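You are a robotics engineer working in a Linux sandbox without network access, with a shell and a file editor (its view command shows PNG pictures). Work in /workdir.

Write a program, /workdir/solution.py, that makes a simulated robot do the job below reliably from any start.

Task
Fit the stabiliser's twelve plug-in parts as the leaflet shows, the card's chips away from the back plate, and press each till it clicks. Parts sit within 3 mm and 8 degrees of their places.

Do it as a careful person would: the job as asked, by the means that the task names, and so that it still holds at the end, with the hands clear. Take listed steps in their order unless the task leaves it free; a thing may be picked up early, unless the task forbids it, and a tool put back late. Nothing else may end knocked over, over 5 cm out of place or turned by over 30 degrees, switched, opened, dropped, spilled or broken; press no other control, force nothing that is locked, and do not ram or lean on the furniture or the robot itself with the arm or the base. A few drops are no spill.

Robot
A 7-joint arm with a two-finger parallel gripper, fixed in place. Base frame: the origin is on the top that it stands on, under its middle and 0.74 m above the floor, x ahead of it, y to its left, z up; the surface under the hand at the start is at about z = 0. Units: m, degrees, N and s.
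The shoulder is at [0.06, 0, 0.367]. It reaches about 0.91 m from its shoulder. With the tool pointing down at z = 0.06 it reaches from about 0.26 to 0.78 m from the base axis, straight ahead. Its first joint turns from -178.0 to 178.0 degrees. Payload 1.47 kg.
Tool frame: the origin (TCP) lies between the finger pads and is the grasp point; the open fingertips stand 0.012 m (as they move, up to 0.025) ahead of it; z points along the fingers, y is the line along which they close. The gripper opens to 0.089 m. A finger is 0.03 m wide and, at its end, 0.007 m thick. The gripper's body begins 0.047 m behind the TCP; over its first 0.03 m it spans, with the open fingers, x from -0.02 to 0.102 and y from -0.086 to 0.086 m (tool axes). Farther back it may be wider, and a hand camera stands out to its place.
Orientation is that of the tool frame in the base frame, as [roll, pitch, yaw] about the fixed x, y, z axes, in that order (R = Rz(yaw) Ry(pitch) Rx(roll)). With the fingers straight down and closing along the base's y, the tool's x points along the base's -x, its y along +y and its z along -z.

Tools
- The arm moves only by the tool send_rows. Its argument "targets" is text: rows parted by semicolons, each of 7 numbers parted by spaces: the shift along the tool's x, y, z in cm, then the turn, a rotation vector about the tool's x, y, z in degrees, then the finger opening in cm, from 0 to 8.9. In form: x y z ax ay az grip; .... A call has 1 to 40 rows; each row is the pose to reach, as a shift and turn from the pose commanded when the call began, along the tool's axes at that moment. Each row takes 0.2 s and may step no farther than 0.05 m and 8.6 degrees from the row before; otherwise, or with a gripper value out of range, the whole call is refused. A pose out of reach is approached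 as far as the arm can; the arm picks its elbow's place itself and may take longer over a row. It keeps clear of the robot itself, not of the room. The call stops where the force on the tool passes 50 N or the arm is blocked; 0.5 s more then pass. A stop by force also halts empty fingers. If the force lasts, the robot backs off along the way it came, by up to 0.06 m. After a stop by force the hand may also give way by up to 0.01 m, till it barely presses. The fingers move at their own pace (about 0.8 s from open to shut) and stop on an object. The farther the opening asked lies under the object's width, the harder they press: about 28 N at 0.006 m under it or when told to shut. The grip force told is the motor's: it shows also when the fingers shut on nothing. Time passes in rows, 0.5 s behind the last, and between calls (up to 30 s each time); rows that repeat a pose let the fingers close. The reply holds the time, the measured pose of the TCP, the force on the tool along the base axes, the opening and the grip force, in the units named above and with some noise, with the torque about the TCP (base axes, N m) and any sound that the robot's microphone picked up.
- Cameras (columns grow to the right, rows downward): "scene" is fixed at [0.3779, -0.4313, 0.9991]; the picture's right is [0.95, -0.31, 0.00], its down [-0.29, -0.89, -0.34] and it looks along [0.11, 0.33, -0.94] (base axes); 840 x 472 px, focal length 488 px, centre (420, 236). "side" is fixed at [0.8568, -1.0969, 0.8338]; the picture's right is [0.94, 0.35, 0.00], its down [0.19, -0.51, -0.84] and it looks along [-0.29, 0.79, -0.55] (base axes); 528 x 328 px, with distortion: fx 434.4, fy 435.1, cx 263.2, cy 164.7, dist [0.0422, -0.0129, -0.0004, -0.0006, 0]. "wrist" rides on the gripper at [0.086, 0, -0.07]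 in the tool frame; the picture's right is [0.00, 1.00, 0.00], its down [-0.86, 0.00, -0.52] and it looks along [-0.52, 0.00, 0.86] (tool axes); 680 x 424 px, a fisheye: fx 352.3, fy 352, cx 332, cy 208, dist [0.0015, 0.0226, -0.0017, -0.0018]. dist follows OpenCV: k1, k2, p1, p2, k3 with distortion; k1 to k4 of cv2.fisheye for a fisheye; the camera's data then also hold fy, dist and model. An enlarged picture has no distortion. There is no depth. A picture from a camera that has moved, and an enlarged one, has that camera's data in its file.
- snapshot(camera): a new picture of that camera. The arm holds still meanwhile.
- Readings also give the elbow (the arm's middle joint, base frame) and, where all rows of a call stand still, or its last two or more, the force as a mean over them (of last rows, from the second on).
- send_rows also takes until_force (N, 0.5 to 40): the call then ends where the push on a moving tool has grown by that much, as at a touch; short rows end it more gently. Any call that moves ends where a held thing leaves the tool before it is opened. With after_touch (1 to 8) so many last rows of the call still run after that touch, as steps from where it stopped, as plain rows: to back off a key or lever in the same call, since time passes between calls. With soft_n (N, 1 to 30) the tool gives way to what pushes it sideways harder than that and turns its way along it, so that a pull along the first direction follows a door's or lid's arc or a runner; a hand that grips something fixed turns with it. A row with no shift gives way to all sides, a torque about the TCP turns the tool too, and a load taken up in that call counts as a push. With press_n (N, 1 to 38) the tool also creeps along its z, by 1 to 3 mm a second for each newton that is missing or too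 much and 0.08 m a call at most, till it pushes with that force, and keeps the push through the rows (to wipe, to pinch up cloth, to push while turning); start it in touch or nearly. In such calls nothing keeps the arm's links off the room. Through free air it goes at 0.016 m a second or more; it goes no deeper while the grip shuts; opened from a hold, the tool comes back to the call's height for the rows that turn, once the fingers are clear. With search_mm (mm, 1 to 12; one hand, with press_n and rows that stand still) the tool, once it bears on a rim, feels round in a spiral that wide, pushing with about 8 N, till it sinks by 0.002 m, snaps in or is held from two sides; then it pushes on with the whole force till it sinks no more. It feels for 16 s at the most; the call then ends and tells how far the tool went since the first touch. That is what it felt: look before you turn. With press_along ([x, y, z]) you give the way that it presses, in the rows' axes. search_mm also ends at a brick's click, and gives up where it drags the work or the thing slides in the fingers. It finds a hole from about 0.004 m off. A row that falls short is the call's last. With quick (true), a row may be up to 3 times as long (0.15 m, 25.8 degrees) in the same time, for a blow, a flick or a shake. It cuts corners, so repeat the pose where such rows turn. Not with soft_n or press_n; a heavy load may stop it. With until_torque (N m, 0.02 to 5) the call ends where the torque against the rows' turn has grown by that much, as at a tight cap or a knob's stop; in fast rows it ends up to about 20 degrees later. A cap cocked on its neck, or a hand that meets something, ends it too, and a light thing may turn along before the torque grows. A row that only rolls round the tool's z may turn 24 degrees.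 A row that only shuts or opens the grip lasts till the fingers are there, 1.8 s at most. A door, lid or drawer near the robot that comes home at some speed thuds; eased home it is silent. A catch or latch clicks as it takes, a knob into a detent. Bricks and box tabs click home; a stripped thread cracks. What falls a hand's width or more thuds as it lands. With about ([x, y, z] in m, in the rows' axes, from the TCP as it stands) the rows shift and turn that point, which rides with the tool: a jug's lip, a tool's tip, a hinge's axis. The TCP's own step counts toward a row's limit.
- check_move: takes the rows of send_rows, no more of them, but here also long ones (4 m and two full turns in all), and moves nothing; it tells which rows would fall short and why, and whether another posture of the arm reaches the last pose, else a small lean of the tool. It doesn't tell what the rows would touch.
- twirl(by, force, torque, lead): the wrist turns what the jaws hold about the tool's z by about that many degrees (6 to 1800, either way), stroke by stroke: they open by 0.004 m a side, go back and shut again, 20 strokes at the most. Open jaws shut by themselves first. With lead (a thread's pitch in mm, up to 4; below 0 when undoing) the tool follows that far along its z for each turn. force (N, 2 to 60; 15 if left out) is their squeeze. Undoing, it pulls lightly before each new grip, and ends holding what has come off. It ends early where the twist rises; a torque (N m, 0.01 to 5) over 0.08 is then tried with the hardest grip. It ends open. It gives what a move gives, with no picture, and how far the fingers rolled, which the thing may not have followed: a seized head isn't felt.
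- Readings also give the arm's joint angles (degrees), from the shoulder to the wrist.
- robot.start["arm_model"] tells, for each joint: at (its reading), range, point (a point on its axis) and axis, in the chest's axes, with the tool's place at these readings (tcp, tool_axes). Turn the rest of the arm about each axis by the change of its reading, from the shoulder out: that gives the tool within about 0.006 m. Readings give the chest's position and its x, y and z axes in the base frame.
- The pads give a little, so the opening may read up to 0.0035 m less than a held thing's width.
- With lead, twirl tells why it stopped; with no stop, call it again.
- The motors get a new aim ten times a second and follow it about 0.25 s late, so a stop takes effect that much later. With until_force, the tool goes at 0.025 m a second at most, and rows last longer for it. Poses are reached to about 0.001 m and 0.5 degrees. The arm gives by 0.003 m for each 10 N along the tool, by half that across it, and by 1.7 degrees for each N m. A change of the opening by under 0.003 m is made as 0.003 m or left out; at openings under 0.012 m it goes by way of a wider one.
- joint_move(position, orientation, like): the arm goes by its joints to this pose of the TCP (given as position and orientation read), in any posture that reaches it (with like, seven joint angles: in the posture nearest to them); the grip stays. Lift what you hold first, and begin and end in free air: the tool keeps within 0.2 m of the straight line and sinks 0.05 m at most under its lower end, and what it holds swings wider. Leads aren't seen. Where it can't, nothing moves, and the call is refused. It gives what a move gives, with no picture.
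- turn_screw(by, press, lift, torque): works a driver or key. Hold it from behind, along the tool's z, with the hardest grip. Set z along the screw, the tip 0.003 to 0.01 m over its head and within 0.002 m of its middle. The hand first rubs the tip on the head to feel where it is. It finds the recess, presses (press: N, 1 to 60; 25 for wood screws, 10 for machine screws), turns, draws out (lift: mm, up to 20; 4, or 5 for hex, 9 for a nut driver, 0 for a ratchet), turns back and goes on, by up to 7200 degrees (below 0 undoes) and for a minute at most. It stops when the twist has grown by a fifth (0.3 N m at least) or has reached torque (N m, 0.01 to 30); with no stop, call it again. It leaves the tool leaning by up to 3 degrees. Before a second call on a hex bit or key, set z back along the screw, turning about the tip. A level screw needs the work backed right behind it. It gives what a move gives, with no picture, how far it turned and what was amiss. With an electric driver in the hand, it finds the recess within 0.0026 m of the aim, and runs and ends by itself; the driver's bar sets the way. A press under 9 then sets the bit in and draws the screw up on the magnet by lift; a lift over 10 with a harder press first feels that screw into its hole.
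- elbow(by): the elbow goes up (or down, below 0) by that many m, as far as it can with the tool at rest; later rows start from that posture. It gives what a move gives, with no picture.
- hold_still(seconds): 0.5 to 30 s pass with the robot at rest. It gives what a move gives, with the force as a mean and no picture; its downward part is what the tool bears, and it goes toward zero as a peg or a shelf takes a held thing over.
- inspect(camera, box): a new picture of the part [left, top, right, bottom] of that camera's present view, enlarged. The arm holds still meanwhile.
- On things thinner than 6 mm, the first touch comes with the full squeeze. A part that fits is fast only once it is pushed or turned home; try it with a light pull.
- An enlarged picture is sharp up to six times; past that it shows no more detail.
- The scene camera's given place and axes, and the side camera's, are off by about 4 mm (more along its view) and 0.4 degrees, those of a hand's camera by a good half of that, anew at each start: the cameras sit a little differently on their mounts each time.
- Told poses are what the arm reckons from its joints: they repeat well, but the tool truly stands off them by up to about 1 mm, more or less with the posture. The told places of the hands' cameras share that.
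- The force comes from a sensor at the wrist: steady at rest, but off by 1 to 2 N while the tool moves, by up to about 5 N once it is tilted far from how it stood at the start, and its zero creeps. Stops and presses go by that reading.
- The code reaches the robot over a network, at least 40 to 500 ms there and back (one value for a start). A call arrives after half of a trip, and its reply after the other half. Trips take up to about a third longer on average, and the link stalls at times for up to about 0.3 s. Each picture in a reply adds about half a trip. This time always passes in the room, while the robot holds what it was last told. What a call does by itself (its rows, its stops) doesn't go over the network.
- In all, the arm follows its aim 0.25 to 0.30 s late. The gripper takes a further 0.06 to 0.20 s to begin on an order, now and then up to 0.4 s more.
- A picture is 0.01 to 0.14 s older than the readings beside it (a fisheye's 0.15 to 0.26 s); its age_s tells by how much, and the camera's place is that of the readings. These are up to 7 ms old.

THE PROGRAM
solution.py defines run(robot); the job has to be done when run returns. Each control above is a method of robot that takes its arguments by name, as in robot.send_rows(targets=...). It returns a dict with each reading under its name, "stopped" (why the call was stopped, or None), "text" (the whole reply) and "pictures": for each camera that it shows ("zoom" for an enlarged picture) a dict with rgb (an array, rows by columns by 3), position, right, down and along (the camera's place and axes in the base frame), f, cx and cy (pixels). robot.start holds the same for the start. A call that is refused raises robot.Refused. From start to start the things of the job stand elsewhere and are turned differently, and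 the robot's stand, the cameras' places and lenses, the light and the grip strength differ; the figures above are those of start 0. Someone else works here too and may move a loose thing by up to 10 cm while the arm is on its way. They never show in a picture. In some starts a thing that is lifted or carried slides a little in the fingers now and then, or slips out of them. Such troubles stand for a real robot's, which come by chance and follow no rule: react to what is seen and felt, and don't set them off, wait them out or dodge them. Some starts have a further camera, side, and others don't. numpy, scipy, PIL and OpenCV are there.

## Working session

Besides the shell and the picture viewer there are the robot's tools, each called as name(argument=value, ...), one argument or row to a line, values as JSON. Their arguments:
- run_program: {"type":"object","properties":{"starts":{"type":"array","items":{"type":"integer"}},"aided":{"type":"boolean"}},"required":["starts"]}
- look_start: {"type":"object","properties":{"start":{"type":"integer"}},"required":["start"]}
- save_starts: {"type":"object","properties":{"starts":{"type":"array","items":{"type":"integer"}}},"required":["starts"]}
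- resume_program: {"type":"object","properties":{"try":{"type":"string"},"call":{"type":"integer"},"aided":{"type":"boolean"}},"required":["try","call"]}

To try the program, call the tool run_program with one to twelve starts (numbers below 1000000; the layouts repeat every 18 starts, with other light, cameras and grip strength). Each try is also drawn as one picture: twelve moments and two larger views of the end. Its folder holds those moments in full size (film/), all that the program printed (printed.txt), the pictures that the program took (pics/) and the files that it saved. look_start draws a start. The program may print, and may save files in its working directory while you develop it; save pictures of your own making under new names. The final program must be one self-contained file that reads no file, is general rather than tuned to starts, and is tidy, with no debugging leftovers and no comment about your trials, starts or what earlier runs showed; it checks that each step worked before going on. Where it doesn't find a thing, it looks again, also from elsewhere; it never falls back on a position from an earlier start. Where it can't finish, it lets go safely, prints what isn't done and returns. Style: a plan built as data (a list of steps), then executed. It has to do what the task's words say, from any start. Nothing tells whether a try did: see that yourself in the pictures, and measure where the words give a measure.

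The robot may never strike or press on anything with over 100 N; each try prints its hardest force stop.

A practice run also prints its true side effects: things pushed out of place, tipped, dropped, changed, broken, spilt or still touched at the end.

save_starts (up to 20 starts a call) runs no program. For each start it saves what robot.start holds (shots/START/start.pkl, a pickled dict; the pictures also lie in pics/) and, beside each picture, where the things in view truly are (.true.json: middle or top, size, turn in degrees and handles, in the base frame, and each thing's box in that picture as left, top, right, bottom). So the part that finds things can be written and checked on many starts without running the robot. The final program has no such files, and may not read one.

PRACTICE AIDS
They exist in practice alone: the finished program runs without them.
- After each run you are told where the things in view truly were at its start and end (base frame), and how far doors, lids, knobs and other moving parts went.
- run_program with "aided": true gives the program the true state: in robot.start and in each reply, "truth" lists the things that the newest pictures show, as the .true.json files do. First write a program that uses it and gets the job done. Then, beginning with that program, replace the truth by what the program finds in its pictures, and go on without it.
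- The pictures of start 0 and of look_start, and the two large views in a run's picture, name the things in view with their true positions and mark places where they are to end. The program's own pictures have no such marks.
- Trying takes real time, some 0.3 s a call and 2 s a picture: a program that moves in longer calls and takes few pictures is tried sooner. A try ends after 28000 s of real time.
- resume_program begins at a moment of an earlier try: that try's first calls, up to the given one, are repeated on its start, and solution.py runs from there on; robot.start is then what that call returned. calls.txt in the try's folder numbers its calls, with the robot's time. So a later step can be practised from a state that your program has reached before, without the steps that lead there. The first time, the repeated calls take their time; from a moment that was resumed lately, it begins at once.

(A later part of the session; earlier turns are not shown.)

```bash
cd /workdir && cat src/10_geometry.py src/20_arm.py src/50_room.py src/60_hand.py src/65_bench.py
```

```text
"""Fit the stabiliser's twelve plug-in parts in the order of its leaflet.

Lengths are millimetres, angles degrees, poses 4x4 matrices.
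"""
import contextlib
import functools
import itertools
from dataclasses import dataclass, replace

import cv2
import numpy as np
from scipy.ndimage import gaussian_filter1d
from scipy.spatial import ConvexHull
from scipy.spatial.transform import Rotation

# --------------------------------------------------------------------------- geometry

X, Y, Z = np.eye(3)


def pose(rotation=np.eye(3), position=(0, 0, 0)):
    T = np.eye(4)
    T[:3, :3], T[:3, 3] = rotation, position
    return T


def shift(x=0.0, y=0.0, z=0.0):
    return pose(position=(x, y, z))


def turn(axis, angle):
    return pose(Rotation.from_rotvec(np.multiply(axis, angle), degrees=True).as_matrix())


def inv(T):
    return np.linalg.inv(T)


def apply(T, points):
    return np.asarray(points, float) @ T[:3, :3].T + T[:3, 3]


def unit(v):
    return v / np.maximum(np.linalg.norm(v, axis=-1, keepdims=True), 1e-12)


def twist(v):
    """Pose from a shift (v[:3]) and a rotation vector (v[3:])."""
    return pose(Rotation.from_rotvec(v[3:], degrees=True).as_matrix(), v[:3])


def untwist(T):
    return np.r_[T[:3, 3], Rotation.from_matrix(T[:3, :3]).as_rotvec(degrees=True)]


def apart(A, B):
    """Distance and angle between two poses."""
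    v = untwist(inv(A) @ B)
    return np.linalg.norm(v[:3]), np.linalg.norm(v[3:])


def heading(v):
    return np.degrees(np.arctan2(v[..., 1], v[..., 0]))


def wrap(angle, period=360):
    return (angle + period / 2) % period - period / 2



DOWN = turn(X, 180)     # the tool pointing straight down

# --------------------------------------------------------------------------- the arm


class Arm:
    """Kinematics, built from the robot's own description of its joints."""

    def __init__(self, start):
        model = start["arm_model"]
        chest = pose(np.array(start["chest axes"]).T, np.array(start["chest position"]) * 1000)
        self.points = apply(chest, np.array(model["point"]) * 1000)
        self.axes = unit(np.array(model["axis"]) @ chest[:3, :3].T)
        axes = Rotation.from_matrix(np.array(model["tool_axes"]).T).as_matrix()
        self.tool = chest @ pose(axes, np.array(model["tcp"]) * 1000)
        self.at = np.array(model["at"])
        self.low, self.high = np.array(model["range"]).T
        self.shoulder = self.points[1]

    def forward(self, q):
        """Tool poses, joint points and joint axes for rows of joint angles."""
        q = np.atleast_2d(q)
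        R, p = np.tile(np.eye(3), (len(q), 1, 1)), np.zeros((len(q), 3))
        points, axes = [], []
        for j, angle in enumerate(np.radians(q - self.at).T):
            points.append(R @ self.points[j] + p)
            axes.append(R @ self.axes[j])
            K = np.cross(np.eye(3), self.axes[j])
            s, c = np.sin(angle)[:, None, None], np.cos(angle)[:, None, None]
            R = R @ (np.eye(3) + s * K + (1 - c) * (K @ K))
            p = points[-1] - R @ self.points[j]
        T = np.tile(np.eye(4), (len(q), 1, 1))
        T[:, :3, :3], T[:, :3, 3] = R, p
        return T @ self.tool, np.stack(points, 1), np.stack(axes, 1)

    def follow(self, targets, q, rounds=25, tidy=0.0):
        """Joint angles near q that reach the targets, and whether they do."""
        q = np.array(np.broadcast_to(q, (len(targets), 7)), float)
        for left in range(rounds, -1, -1):
            T, points, axes = self.forward(q)
            spin = Rotation.from_matrix(targets[:, :3, :3] @ T[:, :3, :3].transpose(0, 2, 1))
            error = np.hstack([(targets - T)[:, :3, 3] / 300, spin.as_rotvec()])
            if not left:
                break
            J = np.dstack([np.cross(axes, T[:, None, :3, 3] - points) / 300, axes])
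            P = J @ np.linalg.inv(J.transpose(0, 2, 1) @ J + 1e-3 * np.eye(6))
            wish = np.radians(np.clip(q, self.low + 30, self.high - 30) - q) * 2
            wish[:, 2] -= np.radians(q[:, 2])
            wish *= tidy if left > 5 else 0
            error = error - (wish[:, None] @ J)[:, 0]
            step = np.degrees((P @ error[..., None])[..., 0] + wish)
            step /= np.maximum(1, np.abs(step).max(1, keepdims=True) / 25)
            q = np.clip(q + step, self.low + 6, self.high - 6)
            q[:, 3] = np.maximum(q[:, 3], 34)
        return q, np.abs(error).max(1) < 1e-3

    def solve(self, targets):
        """An elbow-up posture for each target, and how awkward it is (inf: out of reach)."""
        q, strain = self.solve_from(targets, 60)
        awkward = np.flatnonzero(strain > 1.5)
        if len(awkward):    # the wrist may bend the other way
            other, its_strain = self.solve_from(targets[awkward], -50)
            better = its_strain < strain[awkward]
            q[awkward[better]], strain[awkward[better]] = other[better], its_strain[better]
        return q, strain

    def solve_from(self, targets, wrist_bend):
        wrist = targets[:, :3, 3] - 250 * targets[:, :3, 2] - self.shoulder
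        q = np.tile([0.0, 20, 0, 100, 0, wrist_bend, 0], (len(targets), 1))
        q[:, 0] = heading(wrist)
        seeded = self.forward(q)[0]
        relative = seeded[:, :3, :3].transpose(0, 2, 1) @ targets[:, :3, :3]
        roll = relative[:, 1, 0] - relative[:, 0, 1], relative[:, 0, 0] + relative[:, 1, 1]
        q[:, 6] = np.clip(np.degrees(np.arctan2(*roll)), -160, 160)
        q, reached = self.follow(targets, q, tidy=0.4)
        near_limit = np.maximum(0, 25 - np.minimum(q - self.low, self.high - q)).sum(1)
        strain = near_limit / 10 + np.abs(q[:, 2]) / 30 + np.maximum(0, 50 - q[:, 3]) / 10
        strain += np.maximum(0, 20 - np.abs(q[:, 5])) / 10 + np.maximum(0, np.abs(q[:, 4]) - 70) / 40
        return q, np.where(reached & (np.abs(q[:, 2]) < 50), strain, np.inf)

    def balls(self, q):
        """Centres of balls (radius ARM_RADIUS) that fill the arm from the elbow to the wrist."""
        points = self.forward(q)[1]
        elbow, wrist, flange = points[:, 3], points[:, 4], points[:, 6]
        forearm = [elbow + (wrist - elbow) * t for t in np.linspace(0, 1, 6)]
        return np.stack(forearm + [(wrist + flange) / 2], 1)


ARM_RADIUS = 70


# --------------------------------------------------------------------------- clearance


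def cloud(body, spacing):
    """Points that cover the faces and edges of a body."""
    lines = [np.linspace(a, b, int(np.linalg.norm(b - a) / spacing) + 2) for a, b in body.edges]
    points = np.vstack([*lines, body.surface(spacing * 1.5)[0]])
    return points[np.unique(np.round(points / spacing * 1.5), axis=0, return_index=True)[1]]


@functools.lru_cache(None)
def gripper_clouds(narrow, wide):
    """The gripper's pads, finely, and the rest of it, coarsely."""
    pads, links = fingers(narrow, wide)
    return cloud(pads, 2.5), np.vstack([cloud(links, 10), cloud(HAND, 12)])


def place_all(poses, points):
    return points.astype(np.float32) @ poses[:, :3, :3].transpose(0, 2, 1).astype(np.float32) \
        + poses[:, None, :3, 3].astype(np.float32)


class Room:
    """The height of whatever stands at each square millimetre around the chassis."""
    CORNER, SIZE = np.array([-700, -500]), np.array([1400, 950])

    def __init__(self, chassis, things, heights=None):
        self.chassis, self.widened = chassis, {}
        self.heights = np.zeros(self.SIZE, np.float32) if heights is None else heights.copy()
        for body, T in things:
            for solid in body.solids:
                self.draw(solid.moved(shift(*-self.CORNER) @ inv(chassis) @ T))

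    def plus(self, things):
        return Room(self.chassis, things, self.heights)

    def draw(self, solid):
        low = np.clip(np.floor(solid.points[:, :2].min(0)), 0, self.SIZE - 1).astype(int)
        high = np.clip(np.ceil(solid.points[:, :2].max(0)), 0, self.SIZE - 1).astype(int) + 1
        x, y = np.mgrid[low[0]:high[0], low[1]:high[1]]
        inside = np.zeros(x.shape, np.uint8)
        corners = np.round(solid.points[:, 1::-1] - low[::-1]).astype(np.int32)
        cv2.fillConvexPoly(inside, cv2.convexHull(corners), 1)
        top = np.full(x.shape, solid.points[:, 2].max())
        for a, b, c, d in solid.planes[solid.planes[:, 2] > 0.3]:
            top = np.minimum(top, -(a * x + b * y + d) / c)
        self.heights[x, y] = np.maximum(self.heights[x, y], top * inside)

    def headroom(self, points, margin):
        """Height of points over all that lies within `margin` of them sideways."""
        if margin not in self.widened:
            disc = cv2.getStructuringElement(cv2.MORPH_ELLIPSE if 1 < margin < 8 else cv2.MORPH_RECT,
                                             (2 * margin + 1,) * 2)
            self.widened[margin] = cv2.dilate(self.heights, disc)
        back = inv(self.chassis).astype(np.float32)
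        local = points @ back[:3, :3].T + back[:3, 3]
        cell = np.clip(np.rint(local[..., :2]).astype(np.int32) - self.CORNER, 0, self.SIZE - 1)
        return local[..., 2] - self.widened[margin][cell[..., 0], cell[..., 1]]

    def gap(self, tools, openings, margin=1, stride=1):
        """How far the gripper could sink from each pose, keeping `margin` from things beside it."""
        pads, rest = (points[::stride] for points in gripper_clouds(*map(round, openings)))
        gaps = [np.minimum(self.headroom(place_all(some, pads), margin).min(1),
                           self.headroom(place_all(some, rest), margin + 7).min(1) - 3)
                for some in np.array_split(tools, len(tools) // 500 + 1)]
        return np.concatenate(gaps)

    def arm_gap(self, arm, joints):
        return self.headroom(arm.balls(joints), ARM_RADIUS).min(1) - ARM_RADIUS

# --------------------------------------------------------------------------- driving the robot


class Trouble(Exception):
    """A step did not go as it should; it may be tried again."""


class FellShort(Trouble):
    """The arm has not got where it was sent."""


class Dropped(Trouble):
    """The fingers have lost what they held."""


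def in_rows(way, pace=25.0):
    """Evenly spaced poses along a way, at most `pace` mm and 6.5 degrees apart."""
    legs = [untwist(inv(A) @ B) for A, B in zip(way, way[1:])]
    lengths = [max(np.linalg.norm(v[:3]) / pace, np.linalg.norm(v[3:]) / 6.5, 1e-6) for v in legs]
    marks = np.cumsum([0] + lengths)
    stops = np.interp(np.linspace(0, marks[-1], int(marks[-1]) + 2)[1:-1], marks, range(len(way)))
    return [way[int(s)] @ twist(legs[int(s)] * (s % 1)) for s in stops] + [way[-1]]


class Hand:
    """The robot's controls in base-frame poses, with the latest readings."""

    def __init__(self, robot):
        self.robot, start = robot, robot.start
        self.arm = Arm(start)
        self.lenses = start["pictures"]
        self.clicks = 0
        self.note(start)
        self.told_mount = inv(self.pose) @ camera_pose(self.lenses["wrist"])
        self.camera_error = {name: np.eye(4) for name in self.lenses}
        self.gains = {name: np.ones(3) for name in self.lenses}
        self.aim, self.grip = self.pose, self.opening

    @property
    def mount(self):
        return self.told_mount @ self.camera_error["wrist"]

    def note(self, reply):
        spin = Rotation.from_euler("xyz", reply["orientation"], degrees=True)
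        self.pose = pose(spin.as_matrix(), np.array(reply["position"]) * 1000)
        self.joints = np.array(reply["joint angles"])
        self.force = np.array(reply["wrist_force"])
        self.opening, self.squeeze = reply["width"] * 1000, reply["grip_force"]
        self.stopped = reply["stopped"]
        self.clicks += any(sound in str(reply.get("heard")) for sound in ("snap", "click"))
        if "left the tool" in str(self.stopped):
            self.aim = self.pose
            raise Dropped("it slipped out of the fingers")

    def send(self, poses, grip=None, **options):
        """One call of rows through the given poses."""
        self.grip = self.grip if grip is None else float(np.clip(grip, 0, 89))
        steps = [untwist(inv(self.aim) @ T) * [.1, .1, .1, 1, 1, 1] for T in poses]
        rows = ";".join(" ".join(f"{v:.4f}" for v in (*step, self.grip / 10)) for step in steps)
        self.note(self.robot.send_rows(targets=rows, **options))
        distance, angle = apart(poses[-1], self.pose)
        loaded = self.stopped or "press_n" in options or distance > 2 or angle > 1.5
        self.aim = self.pose if loaded else poses[-1] @ twist(0.2 * untwist(inv(poses[-1]) @ self.pose))

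    def through(self, rows, grip=None, **options):
        """Rows, in as few calls as they allow; True if nothing stopped them."""
        while rows:
            near = itertools.takewhile(lambda T: apart(self.aim, T)[1] < 120, rows[:40])
            count = max(len(list(near)), 1)
            self.send(rows[:count], grip, **options)
            if self.stopped:
                return False
            distance, angle = apart(self.pose, rows[count - 1])
            if distance > 8 or angle > 5:
                raise FellShort("the arm fell short of its aim")
            rows = rows[count:] and in_rows([self.aim, rows[count]], 45) + rows[count + 1:]
        return True

    def line(self, target, grip=None, pace=25.0, **options):
        return self.through(in_rows([self.aim, target], pace), grip, **options)

    def travel(self, target, room, grip=None, load=None):
        """Go to the target by a way that clears the room, and rest there; load: points that ride along."""
        openings = sorted((self.opening, self.opening if grip is None else grip))
        lowest = gripper_clouds(*map(round, openings))[0] if load is None else load

        def clearance(q):
            tools = self.arm.forward(q)[0]
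            points = place_all(tools, lowest)
            gaps = [room.gap(tools, openings, 12), room.arm_gap(self.arm, q), room.headroom(points, 12).min(1)]
            if apart(tools[0], tools[-1])[0] > 120:     # something may have been put down unseen
                gaps.append(points[..., 2].min(1) - (55 if load is None else 28))
            return np.min(gaps, 0)

        (joints,), (strain,) = self.arm.solve(target[None])
        if not np.isfinite(strain):
            raise Trouble("the arm does not reach there")
        q = np.linspace(self.joints, joints, int(np.abs(joints - self.joints).max() / 1.5) + 2)
        wrist_flips = np.abs(q[:, 5]).min() < 12 and np.abs(q[:, 4]).max() > 25
        if not (wrist_flips and self.swing(target, joints, clearance, grip)):
            try:
                self.glide(target, q, clearance(q), grip, 40 if load is None else 25)
                if np.abs(joints - self.joints).max() > 25:
                    self.swing(target, joints, clearance, grip)
            except FellShort:
                if not self.swing(target, joints, clearance, grip):
                    raise
        self.settle()

    def glide(self, target, q, gap, grip, pace):
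        """Follow in rows the way that the joint angles q make, lifted wherever the gap under it is small."""
        if gap.min() < -300:
            raise Trouble("there is no free way there")
        path = self.arm.forward(q)[0]
        path[0], path[-1] = self.aim, target
        along = np.cumsum([0] + [max(d, 2 * a) for d, a in map(apart, path[:-1], path[1:])])
        beyond = np.maximum(np.abs(along[:, None] - along) - 15, 0)
        path[:, 2, 3] = np.maximum(path[:, 2, 3], np.where(
            gap < 14, path[:, 2, 3] + 14 - gap - 0.6 * beyond, -np.inf).max(1))
        if apart(self.aim, path[0])[0] > 1:
            self.go(in_rows([self.aim, path[0]]))
        rows = in_rows([self.aim, *path[1:]], pace)
        if apart(path[-1], target)[0] > 1:
            rows += [path[-1]] + in_rows([path[-1], target], 15)
        self.go(rows + [target], grip)

    def swing(self, target, joints, clearance, grip):
        """Go by the joints, in which rows let the posture stray, as high as need be; False if that cannot be."""
        for rise in (0, 40, 90, 160):
            ends = shift(z=rise) @ np.array([self.aim, target])
            q, reached = self.arm.follow(ends, [self.joints, joints])
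            if reached.all() and clearance(np.linspace(*q, 60)).min() > 10:
                if rise or grip not in (None, self.grip):
                    self.go(in_rows([self.aim, ends[0]]), grip)
                angles = Rotation.from_matrix(ends[1, :3, :3]).as_euler("xyz", degrees=True)
                try:
                    self.note(self.robot.joint_move(position=(ends[1, :3, 3] / 1000).tolist(),
                                                    orientation=angles.tolist(), like=q[1].tolist()))
                except self.robot.Refused:
                    if rise:
                        self.go(in_rows([self.aim, shift(z=-rise) @ ends[0]], 15))
                    return False
                self.aim = self.pose if self.stopped else ends[1]
                if self.stopped:
                    raise Trouble(f"the arm was stopped on its way: {self.stopped}")
                if rise:
                    self.go(in_rows([self.aim, target], 15))
                return True
        return False

    def go(self, rows, grip=None):
        if not self.through(rows, grip):
            raise Trouble(f"the arm was stopped on its way: {self.stopped}")

    def home_in(self, target):
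        """Take out what the arm has fallen short of a pose nearby."""
        for _ in range(2):
            distance, angle = apart(self.pose, target)
            if distance < 0.5 and angle < 0.4:
                break
            self.send([self.aim @ inv(self.pose) @ target] * 2)

    def fingers(self, opening):
        self.send([self.aim] * 2, opening)

    def press(self, force):
        """Push down with that force, then ease off. The aim leans inwards, as the arm gives outwards."""
        way = (unit(-Z - 0.4 * unit(self.aim[:3, 3] * [1, 1, 0])) @ self.aim[:3, :3]).tolist()
        self.send([self.aim] * 8, press_n=force, press_along=way)
        self.send([self.aim] * 5, press_n=1, press_along=way)

    def feel_in(self, force):
        """Feel round on a rim for the hole, and push the held part into it."""
        way = (-Z @ self.aim[:3, :3]).tolist()
        self.send([self.aim] * 8, press_n=force, press_along=way, search_mm=4)
        if self.force[2] > 4:
            self.send([self.aim] * 5, press_n=1, press_along=way)

    def settle(self):
        self.note(self.robot.hold_still(seconds=0.5))

    def look(self, points=None, camera="wrist"):
        """An enlarged picture that holds the given points."""
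        lens, error = self.lenses[camera], self.camera_error[camera]
        low, high = np.zeros(2), np.array(lens["rgb"].shape[1::-1])
        if points is not None:
            place = self.pose @ self.mount if camera == "wrist" else camera_pose(lens) @ error
            pixels = raw_pixels(lens, place, points)
            middle = (pixels.min(0) + pixels.max(0)) / 2
            half = np.maximum(np.ptp(pixels, axis=0) / 2, 40)
            low, high = np.maximum(middle - half, low), np.minimum(middle + half, high)
        if (high - low).min() < 20:
            raise Trouble("the place is out of the camera's view")
        picture = self.robot.inspect(camera=camera, box=[int(v) for v in (*low, *high)])["pictures"]["zoom"]
        view = View(balanced(picture["rgb"], self.gains[camera]), camera_pose(picture) @ error, picture["f"],
                    np.array([picture["cx"], picture["cy"]]))
        view.robot = [(body, self.pose) for body in fingers(*[round(self.opening)] * 2)]
        if camera == "wrist":
            view.tool = pose((view.pose @ inv(self.mount))[:3, :3], self.pose[:3, 3])
            view.pose = view.tool @ self.mount
        else:
            joints = self.arm.forward(self.joints)[1][0]
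            view.robot += [(HAND, self.pose)] + [(ARM_PIECE, shift(*point)) for a, b in zip(joints, joints[1:])
                                                 for point in np.linspace(a, b, 4)]
        return view

# --------------------------------------------------------------------------- what stands where


def ball(point, radius):
    return np.asarray(point) + radius * np.vstack([np.eye(3), -np.eye(3)])


class Bench:
    """The chassis and the parts, as far as they are known."""

    def __init__(self, parts):
        self.parts = parts
        self.chassis = self.bare_room = self.walled_room = None

    def set_chassis(self, chassis):
        self.chassis = chassis
        for part in self.parts:
            if part.fitted:
                part.pose = chassis @ part.seat
        self.bare_room = Room(chassis, self.scenery())
        self.walled_room = self.bare_room.plus([(WALL, chassis), (STAND, np.eye(4))])

    def at(self, x, y, z):
        return apply(self.chassis, (x, y, z))

    def ground(self, points):
        """The height of the surface under the points; narrow things do not count."""
        around = points[:, None] + level_grid((-14, 15), (-14, 15), 0, 7).reshape(-1, 3)
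        under = around[..., 2] - self.bare_room.headroom(around, 0)
        on_mat = self.bare_room.headroom(points * [1, 1, 0], 0) < -5
        return np.where(on_mat, np.maximum(np.percentile(under, 30, axis=1, method="lower"), MAT), 0)

    def rested(self, body, T):
        """The pose, set flat on the surface under it if it nearly lies so."""
        middle, up = apply(T, body.middle), T[:3, np.abs(T[2, :3]).argmax()]
        up = up * np.sign(up[2])
        flat = shift(*middle) @ turn(np.cross(up, Z), np.degrees(1) * (up[2] > 0.9994)) @ shift(*-middle) @ T
        drop = apply(flat, body.points)[:, 2].min() - self.ground(middle[None])[0]
        return shift(z=-drop) @ flat if abs(drop) < 1.5 else T

    def in_mouth(self, part):
        """Whether the part stands upright in or on its own socket."""
        seat = self.chassis @ part.seat
        off = part.place - apply(seat, part.body.middle)
        return np.hypot(*off[:2]) < 2.5 and off[2] < part.travel + 1 and part.angle(seat, part.pose) < 12

    def scenery(self):
        return [(body, self.chassis) for body in SCENERY]

    def placed_parts(self, without=None):
        return [(p.body, p.pose) for p in self.parts if p.pose is not None and p is not without]

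    def room(self, without=None):
        return self.walled_room.plus(self.placed_parts(without))

    def in_sight(self, view, without=None):
        """All that a view may show: (body, pose) pairs."""
        return [*self.scenery(), (STAND, np.eye(4)), *self.placed_parts(without), *view.robot]
```

```bash
cd /workdir && cat src/35_models.py src/70_eyes.py
```

```text
# --------------------------------------------------------------------------- the stabiliser
# The chassis frame lies on the table under the chassis's middle, y towards the back plate.

MAT = 11.0          # top of the job board
BOARD_TOP = 23.1    # top of the circuit board
MAT_X, MAT_Y = (-328.5, 329), (-160.8, 137.3)


def rim(width, depth, wall, z, colour):
    sides = [block(wall, depth, z, colour).moved(shift(x=s * (width - wall) / 2)) for s in (-1, 1)]
    ends = [block(width - 2 * wall, wall, z, colour).moved(shift(y=s * (depth - wall) / 2)) for s in (-1, 1)]
    return sides + ends


def fuse_holder():
    clip = [block(7, 14.8, (27, 30.5), "brass"), block(7, (-7.4, -5.4), (27, 38.5), "brass"),
            block(7, (5.4, 7.4), (27, 38.5), "brass")]
    solids = [block(49.2, 49.2, (BOARD_TOP, 27), "black")]
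    for end, y in itertools.product((-1, 1), (-12.95, 12.95)):
        solids += placed(clip, 13.9 * end, y) + placed([block(3, 10, (27, 36), "black")], 20.9 * end, y)
    return solids


RELAY_SOCKET = [block(23.9, 29.5, (BOARD_TOP, 33), "black")]
SOCKETS = {  # place on the circuit board, shape
    "blue relay": ((-84.5, 3.8), RELAY_SOCKET),
    "orange relay": ((-37.75, 3.8), RELAY_SOCKET),
    "black relay": ((9.0, 3.8), RELAY_SOCKET),
    "fuse cover": ((-71.55, -59.9), fuse_holder()),
    "control card": ((71.7, 9.75), [block(47.3, 9.5, (BOARD_TOP, 31.1), "white")]),
    "green link block": ((-4.8, -71.75), [block(25.5, 13.4, (BOARD_TOP, 30.1), "green")]),
    "grey link block": ((42.0, -71.75), [block(20.7, 13.4, (BOARD_TOP, 30.1), "grey")]),
    "trimmer cap": ((89.6, -61.9), [turned([(8, BOARD_TOP), (8, 32.1)], "grey"),
                                    turned([(2.95, 32.1), (2.95, 43.1), (2.2, 43.9)], "brass")]),
    "heat sink": ((41.85, -32.0), [block(10.1, 4.7, (BOARD_TOP, 38.5), "black", 0.4)]),
    "pilot lamp": ((-7.9, -37.0), [turned([(10, BOARD_TOP), (10, 31)], "black")]),
}
CIRCUIT_BOARD = Body([block((-109.3, 109.4), (-89.7, 31.6), (21.5, BOARD_TOP), "green")]
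                     + [s for place, shape in SOCKETS.values() for s in placed(shape, *place)])
FRAME = Body(rim(260.6, 210.7, 9.3, (MAT, 18), "wood") + rim(240, 190, 2.5, (MAT, 21.5), "steel")
             + [block(236, 186, (MAT, 13), "steel"), block(240, (92, 95), (MAT, 56.5), "steel")])
TRANSFORMER = Body([block((-103.5, -20), (47.8, 77.8), (13, 60.5), "steel"),
                    block((-86, -38), (36, 91), (22, 52), "yellow", 5)])
WIRES = Body([block((-38, 108), (28, 58), (20, 40), "mixed")])
NESTS = [Body(placed(shape, x, y)) for x, y, shape in (
    (-184.7, -32, rim(49, 16, 2.5, (MAT, 21), "wood")), (-254.7, -32, rim(49, 16, 2.5, (MAT, 21), "wood")),
    (189.6, 56.3, [block(57, 15.3, (MAT, 18.6), "wood")]), (175, -12, rim(28, 17, 3.5, (MAT, 16), "wood")),
    (239.8, -12, rim(23, 17, 3.5, (MAT, 16), "wood")), (174.6, -76.8, [turned([(11, MAT), (11, 16)], "wood")]))]
JOB_BOARD = Body([block((-326.8, 327.4), (-159.1, 135.5), (10, MAT), "mat"), block(MAT_X, MAT_Y, (0, 10), "wood")])
LEAFLET = Body([Solid([(x, y, z) for x in (-232, 232) for y, z in ((160, 0), (345, 268), (356, 268), (356, 0))],
                      "mixed")])
WALL = Body([block(1400, (378, 450), (0, 2000), "white")])
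LABEL = Body([block((-325, -277), (102, 132), (MAT, MAT + 0.1), "mixed")])
SCENERY = [JOB_BOARD, FRAME, TRANSFORMER, WIRES, CIRCUIT_BOARD, LEAFLET, LABEL, *NESTS]
LANDMARKS = Body([solid for body in (JOB_BOARD, FRAME, CIRCUIT_BOARD, *NESTS) for solid in body.solids])


def relay(colour):
    blades = [block(0.8, 4.4, (0, 7), "brass").moved(shift(x, y)) for x in (-6, 6) for y in (-7.35, 0, 7.35)]
    return Body([block(21, 28, (7, 38), colour, 1), *blades])


def link_block(width, colour):
    return Body([block(width, 13, (7, 23), colour, 1), block(width - 1.6, 8.4, (0, 7.6), colour, 0.5)])


def heat_sink():
    seams = [((-7.6, 16.6), (7.6, 16.6)), ((-7.6, 2), (-7.6, 24)), ((7.6, 2), (7.6, 24))]
    return Body([block(27.8, 10, (0, 26), "white", 0.5)],
                [[(x, y, z) for x, z in seam] for seam in seams for y in (-5, 5)])


FUSE = Body([turned([(4.6, -18.9), (5.1, -18.4), (5.1, 18.4), (4.6, 18.9)], "white").moved(turn(Y, 90))])
COVER = Body([block(54, 54, (0, 23), "clear")])
CARD = Body([block(53.6, 1.8, (8, 46), "green"), block(40, 1.8, (0, 8), "brass"),
             block((-22, -2), (-4.1, -0.9), (16, 23.7), "black"), block((4.2, 13), (-4, -0.9), (12, 17.5), "black"),
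             block((15, 22.8), (-7, -0.9), (13.7, 24.4), "blue", 0.3)])
CAP = Body([turned([(9.7, 0), (9.7, 11.2)], "yellow"), turned([(9.4, 11.2), (9.4, 15), (8.4, 16)], "yellow")])
LAMP = Body([turned([(8, 8), (8, 22), (5, 25)], "red"), turned([(5.2, 0), (5.95, 0.8), (5.95, 8)], "brass")])


@dataclass(eq=False)
class Part:
    """A plug-in part. Its frame stands as the part does when fitted: z up, y to the back plate."""
    name: str
    body: Body
    seat: np.ndarray        # in the chassis frame
    travel: float           # from the socket's mouth to the seat
    widths: dict            # between the faces that the pads may take, by axis
    turns: int = 2          # how many ways round it fits
    axis: int = None        # of a round part
    nests: tuple = ()       # poses in the job board's nests, in the chassis frame
    pose: np.ndarray = None  # in the base frame, while it is known
    fitted: bool = False

    @property
    def colour(self):
        return self.body.colours[0]

    @property
    def place(self):
        return apply(self.pose, self.body.middle)

    def spins(self):
        """The turns that leave it as it is."""
        rolls = range(0, 360, 20) if self.axis is not None else [0]
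        return np.array([turn(Z, 360 * i / self.turns) @ turn(np.eye(3)[self.axis or 0], roll)
                         for i in range(self.turns) for roll in rolls])

    def angle(self, A, B):
        """How far two poses are turned apart, leaving out turns that do not show."""
        traces = np.einsum("ij,kji->k", (inv(A) @ B)[:3, :3], self.spins[:, :3, :3])
        return np.degrees(np.arccos(np.clip((traces.max() - 1) / 2, -1, 1)))


def leaflet_parts():
    """The twelve parts in the order of the leaflet's steps."""
    def seat(name, z, y=0.0):
        return shift(*SOCKETS[name][0], z) @ shift(y=y)

    def part(name, body, z, *rest, **options):
        return Part(name, body, seat(name, z), *rest, **options)

    fuse = dict(widths={0: 37.8, 1: 10.2}, axis=0, nests=(shift(-184.8, -32, 22.9), shift(-254.8, -32, 22.9)))
    return [
        *(part(f"{colour} relay", relay(colour), 26, 7, {0: 21, 1: 28, 2: 38}) for colour in ("blue", "orange", "black")),
        Part("rear fuse", FUSE, seat("fuse cover", 35.6, 12.95), 7, **fuse),
        Part("front fuse", FUSE, seat("fuse cover", 35.6, -12.95), 7, **fuse),
        part("fuse cover", COVER, BOARD_TOP, 18, {0: 54, 1: 54}, turns=4),
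        part("control card", CARD, BOARD_TOP, 8, {1: 1.8}, turns=1, nests=(shift(190, 58.1, MAT) @ turn(X, 1.2),)),
        part("green link block", link_block(22, "green"), BOARD_TOP, 7, {0: 22, 1: 13, 2: 23}),
        part("grey link block", link_block(17, "grey"), BOARD_TOP, 7, {0: 17, 1: 13, 2: 23}),
        part("trimmer cap", CAP, 32.1, 12, {1: 19.4}, turns=1, axis=2),
        part("heat sink", heat_sink(), BOARD_TOP, 15.5, {0: 27.8, 1: 10, 2: 26}),
        part("pilot lamp", LAMP, BOARD_TOP, 8, {1: 16}, turns=1, axis=2),
    ]


# --------------------------------------------------------------------------- the gripper

PAD_WIDTH, PAD_LENGTH = 30, 30
HAND = Body([block(40, 130, (-80, -47), "robot"), block((20, 102), 64, (-100, -47), "robot"),
             block((-42, 42), 100, (-175, -77), "robot"), block((-54, -30), 70, (-148, -97), "robot")])


def tip(opening):
    """How far the fingertips stand ahead of the TCP; the fingers swing on links."""
    return 25.3 - 55.7 + np.sqrt(55.7 ** 2 - ((opening - 17) / 2) ** 2)


@functools.lru_cache(None)
def fingers(narrow, wide):
    """The space that both fingers sweep between two openings: their pads, and the links behind."""
    ahead, inner, outer = max(tip(narrow), tip(wide)), narrow / 2, wide / 2
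    pad = [block(PAD_WIDTH, (inner, outer + 7), (ahead - 40, ahead), "robot"),
           block(14, (inner + 7, outer + 13), (ahead - 45, ahead - 11), "robot")]
    link = [Solid([(x, y, z) for x in (-17, 17) for y, z in (
        (inner, ahead - 40), (outer + 22, ahead - 38), (outer + 42, -42), (outer + 42, -50), (8, -50))], "robot")]
    return tuple(Body(side + [s.moved(turn(Z, 180)) for s in side]) for side in (pad, link))


STAND = Body([block((-150, 140), (-140, 228), (60, 112), "robot"),     # with the berth that the arm gives it
              *placed([turned([(75, 100), (75, 420)], "robot")], 60, 0),
              *placed([turned([(38, 100), (38, 1000)], "robot")], -103, 163)])
ARM_PIECE = Body([block(160, 160, 160, "robot", 40)])

# --------------------------------------------------------------------------- looking


class Eyes:
    """Takes the pictures, and keeps the bench up to date from them."""

    def __init__(self, hand, bench):
        self.hand, self.bench = hand, bench
        self.ruled_out = {}

    def stands(self, point, distance, yaws, leans):
        """Tool poses from which the wrist camera sees the point just above the fingers."""
        spot = apply(self.hand.mount, distance * unit(np.array([0, -0.2, 1])))
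        return np.array([shift(*point) @ turn(Z, yaw) @ turn(Y, -lean) @ DOWN @ shift(*-spot)
                         for yaw, lean in zip(yaws, leans)])

    def effort(self, tools, room):
        """How awkward the poses are to take from here (inf: impossible)."""
        joints, strain = self.hand.arm.solve(tools)
        gap = np.minimum(room.gap(tools, (89, 89), 12), room.arm_gap(self.hand.arm, joints))
        gap = np.minimum(gap, place_all(tools, gripper_clouds(89, 89)[0])[..., 2].min(1) - 50)
        return np.where(gap > 20, strain + np.abs(joints - self.hand.joints).max(1) / 150, np.inf)

    def close_up(self, point, radius, earlier=(), part=None, distance=175):
        """A wrist picture of the place, from a side that the earlier ones did not take."""
        hand, room = self.hand, self.bench.room()
        yaws, leans = np.array(list(itertools.product(range(0, 360, 30), (-15, 3, 22, 45)))).T
        tools = np.vstack([self.stands(point, d, yaws, leans) for d in (distance, distance + 60)])
        eyes = (tools @ hand.mount)[:, :3, 3]
        cost = self.effort(tools, room) + np.repeat([0, 0.8], len(yaws))
        cost += np.abs(np.degrees(np.arccos(unit(eyes - point)[:, 2])) - 20) / 40
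        for view in earlier:
            cosine = np.clip(unit(eyes - point) @ unit(view.eye - point), -1, 1)
            cost += np.maximum(0, 32 - np.degrees(np.arccos(cosine))) / 8
        lines = eyes[:, None, None] + np.linspace(0.5, 0.95, 30)[:, None, None] * (
            ball(point, 8)[[0, 1, 3, 4]] - eyes[:, None, None])
        cost += 4 * (self.bench.room(part).headroom(lines, 0) < 0).any(1).mean(1)
        if not np.isfinite(cost.min()):
            raise Trouble("the camera cannot get there")
        hand.travel(tools[cost.argmin()], room, grip=89)
        return hand.look(ball(point, radius))

    def park(self):
        """Swing the arm off the board, out of the scene camera's way."""
        way = heading(self.bench.at(0, -600, 0))
        self.hand.travel(turn(Z, way) @ shift(400, 0, 260) @ DOWN, self.bench.room(), grip=89)

    def overview(self):
        """Scene pictures of the job board and the table around it."""
        self.park()
        tiles = [[self.bench.at(x + dx, y + dy, 20) for dx in (-165, 165) for dy in (-150, 150)]
                 for x in (-265, 0, 265) for y in (-195, 40)]
        views = []
        for tile in tiles:
            with contextlib.suppress(Trouble):
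                views.append(self.hand.look(np.array(tile), "scene"))
        return views

    def board_views(self):
        """Wrist pictures of the circuit board from several sides."""
        hand, room, views = self.hand, self.bench.room(), []
        middle = self.bench.at(0, -30, BOARD_TOP)
        corners = np.array([self.bench.at(x, y, 20) for x in (-135, 135) for y in (-110, 50)])
        for yaw, lean in ((-130, 5), (-65, -15), (0, 45), (0, -10), (65, 25), (130, -5)):
            tools = self.stands(middle, 230, heading(middle) + yaw + np.array([0, 15, -15, 0]), [lean] * 3 + [20])
            cost = self.effort(tools, room) + [0, 0.3, 0.3, 1]
            if np.isfinite(cost.min()):
                hand.travel(tools[cost.argmin()], room, grip=89)
                views.append(hand.look(corners))
        return views

    def find_chassis(self):
        """Find the chassis roughly in the scene camera's whole picture."""
        hand = self.hand
        for swing in (0, 35, -70):
            if swing:   # the arm may hide it
                above = shift(z=max(300 - hand.aim[2, 3], 0)) @ hand.aim
                hand.through(in_rows([hand.aim, above, turn(Z, swing) @ above]))
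            score, chassis = match_chassis(hand.look(camera="scene"), shift(x=450), 560, range(0, 360, 5), 8)
            if score > 0.3:
                self.bench.set_chassis(chassis)
                self.park()
                score, chassis = match_chassis(hand.look(camera="scene"), chassis, 40, range(-6, 7), 4)
                if score > 0.4:
                    return self.bench.set_chassis(chassis)
        raise Trouble("the stabiliser is not to be seen")

    def balance(self, camera, views):
        gains = colour_gains(views, self.bench.in_sight)
        self.hand.gains[camera] = self.hand.gains[camera] * gains
        for view in views:
            view.rgb = balanced(view.rgb, gains)

    def calibrate(self):
        """Find the chassis, and learn from it how each camera's colours and place are off."""
        hand, bench = self.hand, self.bench
        hand.camera_error = {name: np.eye(4) for name in hand.lenses}
        self.find_chassis()
        views = self.board_views()
        if len(views) < 3:
            raise Trouble("the wrist camera cannot get round the circuit board")
        bench.set_chassis(match_chassis(views[0], bench.chassis, 24, range(-4, 5), 2)[1])
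        self.balance("wrist", views)
        chassis, hand.camera_error["wrist"], agreed = fit_mount(views, bench.chassis, hand.told_mount)
        if agreed < 0.55:
            raise Trouble("the wrist camera's pictures do not suit the circuit board")
        bench.set_chassis(chassis)
        views = self.overview()
        self.balance("scene", views)
        seen, agreed = self.landmarks(views, (10, 10, 6, 0.4, 0.4, 0.5), (16, 10, 5, 2.5, 1.5))
        if agreed < 0.55:
            raise Trouble("the scene camera's pictures do not suit the job board")
        hand.camera_error["scene"] = inv(views[0].pose) @ chassis @ inv(seen) @ views[0].pose

    def landmarks(self, views, spreads, reaches):
        """The chassis pose that suits scene pictures, and how well."""
        def others(view):
            return [(TRANSFORMER, self.bench.chassis), *self.bench.placed_parts(), *view.robot]
        return fit(views, LANDMARKS, self.bench.chassis, others, about(LANDMARKS), spreads, reaches)[:2]

    def survey(self):
        """Bring the job board and the loose parts up to date from the scene camera."""
        for again in (False, True):
            if again:
                self.find_chassis()
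            views = self.overview()
            seen, agreed = self.landmarks(views, (10, 10, 0.01, 0.01, 0.01, 2), (12, 6, 3, 1.5))
            if agreed > 0.55:
                break
        else:
            raise Trouble("the job board is not to be made out")
        distance, angle = apart(self.bench.chassis, seen)
        if distance > 1.5 or angle > 0.4:
            self.bench.set_chassis(seen)
        self.search(views)

    def sweep(self):
        """Look for the loose parts with the wrist camera, place by place."""
        views = []
        for x, y in ((-270, -130), (-270, 70), (-90, 120), (90, 120), (270, 70),
                     (270, -130), (90, -220), (0, -30), (-90, -220)):
            with contextlib.suppress(Trouble):
                views.append(self.close_up(self.bench.at(x, y, 20), 150, distance=260))
        self.search(views)

    def search(self, views):
        """Check each loose part's place in the views, and look for those that are not there."""
        bench = self.bench

        def sight(part, place):
            view = max(views, key=lambda v: v.shows(v.project(ball(place, 35))).sum() + v.scale(place) / 10)
            return identify(part, [view], place, bench)

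        loose = sorted((part for part in bench.parts if not part.fitted), key=lambda part: -part.body.area)
        for part in loose:
            if part.pose is not None and self.cover(part, views) < 0.1:
                part.pose = None
        grid = apply(bench.chassis, level_grid((-440, 440), (-360, 200), 22, 2.5))
        missing = [part for part in loose if part.pose is None]
        backdrops = [Backdrop(view, view.project(grid), grid, bench.in_sight(view), 2.5) for view in views if missing]
        for part in missing:
            taken = [(other.place, np.sqrt(other.body.area) / 2) for other in bench.parts if other.pose is not None]
            places = likely_places(part, backdrops, grid, taken + self.ruled_out.get(part, []))
            places += [apply(bench.chassis @ nest, part.body.middle) for nest in (*part.nests, part.seat)]
            found = [s for s in (sight(part, place) for place in places) if s.outline > 0.4 and s.cover > 0]
            if found:
                part.pose = max(found, key=lambda s: s.merit + s.cover).pose

    def cover(self, part, views):
        """How well the colours in the best of the views bear out the part's pose."""
        things = functools.partial(self.bench.in_sight, without=part)
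        return max((Silhouettes(part.body, [view], part.place, things).cover(part.pose)
                    for view in views if view.shows(view.project(part.place), 10)), default=-1)

    def study(self, part):
        """Take the part's exact pose from close-ups; False if it is not where it was thought to be."""
        views, place = [], part.place
        for count in range(1, 5):
            views.append(self.close_up(place, part.body.radius + 14, views, part))
            sighting = identify(part, views[-3:], place, self.bench)
            if sighting.cover < -0.3 and count > 1:
                return False
            if sighting.outline > 0.4 and sighting.cover > -0.3:
                part.pose = self.bench.rested(part.body, sighting.pose)
                place = part.place
            if count > 1 and sighting.merit > (0.88, 0.75, 0.65)[count - 2]:
                return True
        return False

    def locate(self, part):
        """Make sure of where and how a loose part lies, searching ever wider for it."""
        self.ruled_out = {part: []}
        for search in (lambda: None, self.survey, self.survey, self.sweep, self.survey, self.sweep):
            search()
            if part.pose is not None:
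                place = part.place
                if self.study(part):
                    return
                self.ruled_out[part] = [(place, 12)] if search == self.survey else []
                part.pose = None
        raise Trouble("it is not to be found")

    def glance(self, part):
        """Check from just above a part that it still lies there, and set its pose right."""
        view = self.hand.look(ball(part.place, part.body.radius + 10))
        things = functools.partial(self.bench.in_sight, without=part)
        sighting = refine(part, [view], part.pose, things, (1.5, 1.5, 0.1, 0.1, 0.1, 2))
        cover = Silhouettes(part.body, [view], part.place, things).cover(sighting.pose)
        distance, angle = apart(part.pose, sighting.pose)
        if sighting.outline < 0.4 or cover < -0.3 or distance > 3.5 or angle > 6:
            raise Trouble("it no longer lies where it was seen")
        part.pose = sighting.pose

    def in_hand(self, part, held):
        """The pose of a held part in the tool's frame, set right from the wrist camera's picture."""
        view = self.hand.look(ball(apply(self.hand.pose @ held, part.body.middle), part.body.radius + 16))
        return between_pads(part, view, held, functools.partial(self.bench.in_sight, without=part))

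    def socket(self, part, held):
        """The chassis pose as the wrist camera shows it from above the part's socket."""
        bench = self.bench
        view = self.hand.look(ball((bench.chassis @ part.seat)[:3, 3], 65))
        others = [(FRAME, bench.chassis), (TRANSFORMER, bench.chassis), (part.body, view.tool @ held),
                  *bench.placed_parts(part), *view.robot]
        seen, agreed, _ = fit([view], CIRCUIT_BOARD, bench.chassis, lambda view: others, about(CIRCUIT_BOARD),
                              (2, 2, 0.2, 0.05, 0.05, 0.3), (3, 2, 1))
        if agreed < 0.45:
            raise Trouble("the socket is not where it was seen")
        if apart(bench.chassis, seen)[0] > 1.5:
            bench.set_chassis(pose(seen[:3, :3], [*seen[:2, 3], bench.chassis[2, 3]]))
        return seen

    def shows_seated(self, part, views):
        things = functools.partial(self.bench.in_sight, without=part)
        sighting = refine(part, views, part.pose, things, (1.5, 1.5, 1.5, 1, 1, 1))
        return sighting.outline > 0.45 and apart(part.pose, sighting.pose)[0] < 2.5

    def seated(self, part, from_here=True):
        """Whether close-ups show the part in its seat."""
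        self.hand.settle()
        views = [self.hand.look(ball(part.place, part.body.radius + 14))] if from_here else []
        while not (views and self.shows_seated(part, views)):
            if len(views) == 3:
                return False
            views.append(self.close_up(part.place, part.body.radius + 14, views, part))
        return True

    def missing(self):
        """The fitted parts that are no longer to be seen in their seats; the cover hides the fuses."""
        self.park()
        view = self.hand.look(ball(self.bench.at(0, -25, 35), 140), "scene")
        return [part for part in self.bench.parts if part.body is not FUSE
                and not (self.shows_seated(part, [view]) or self.seated(part, from_here=False))]
```

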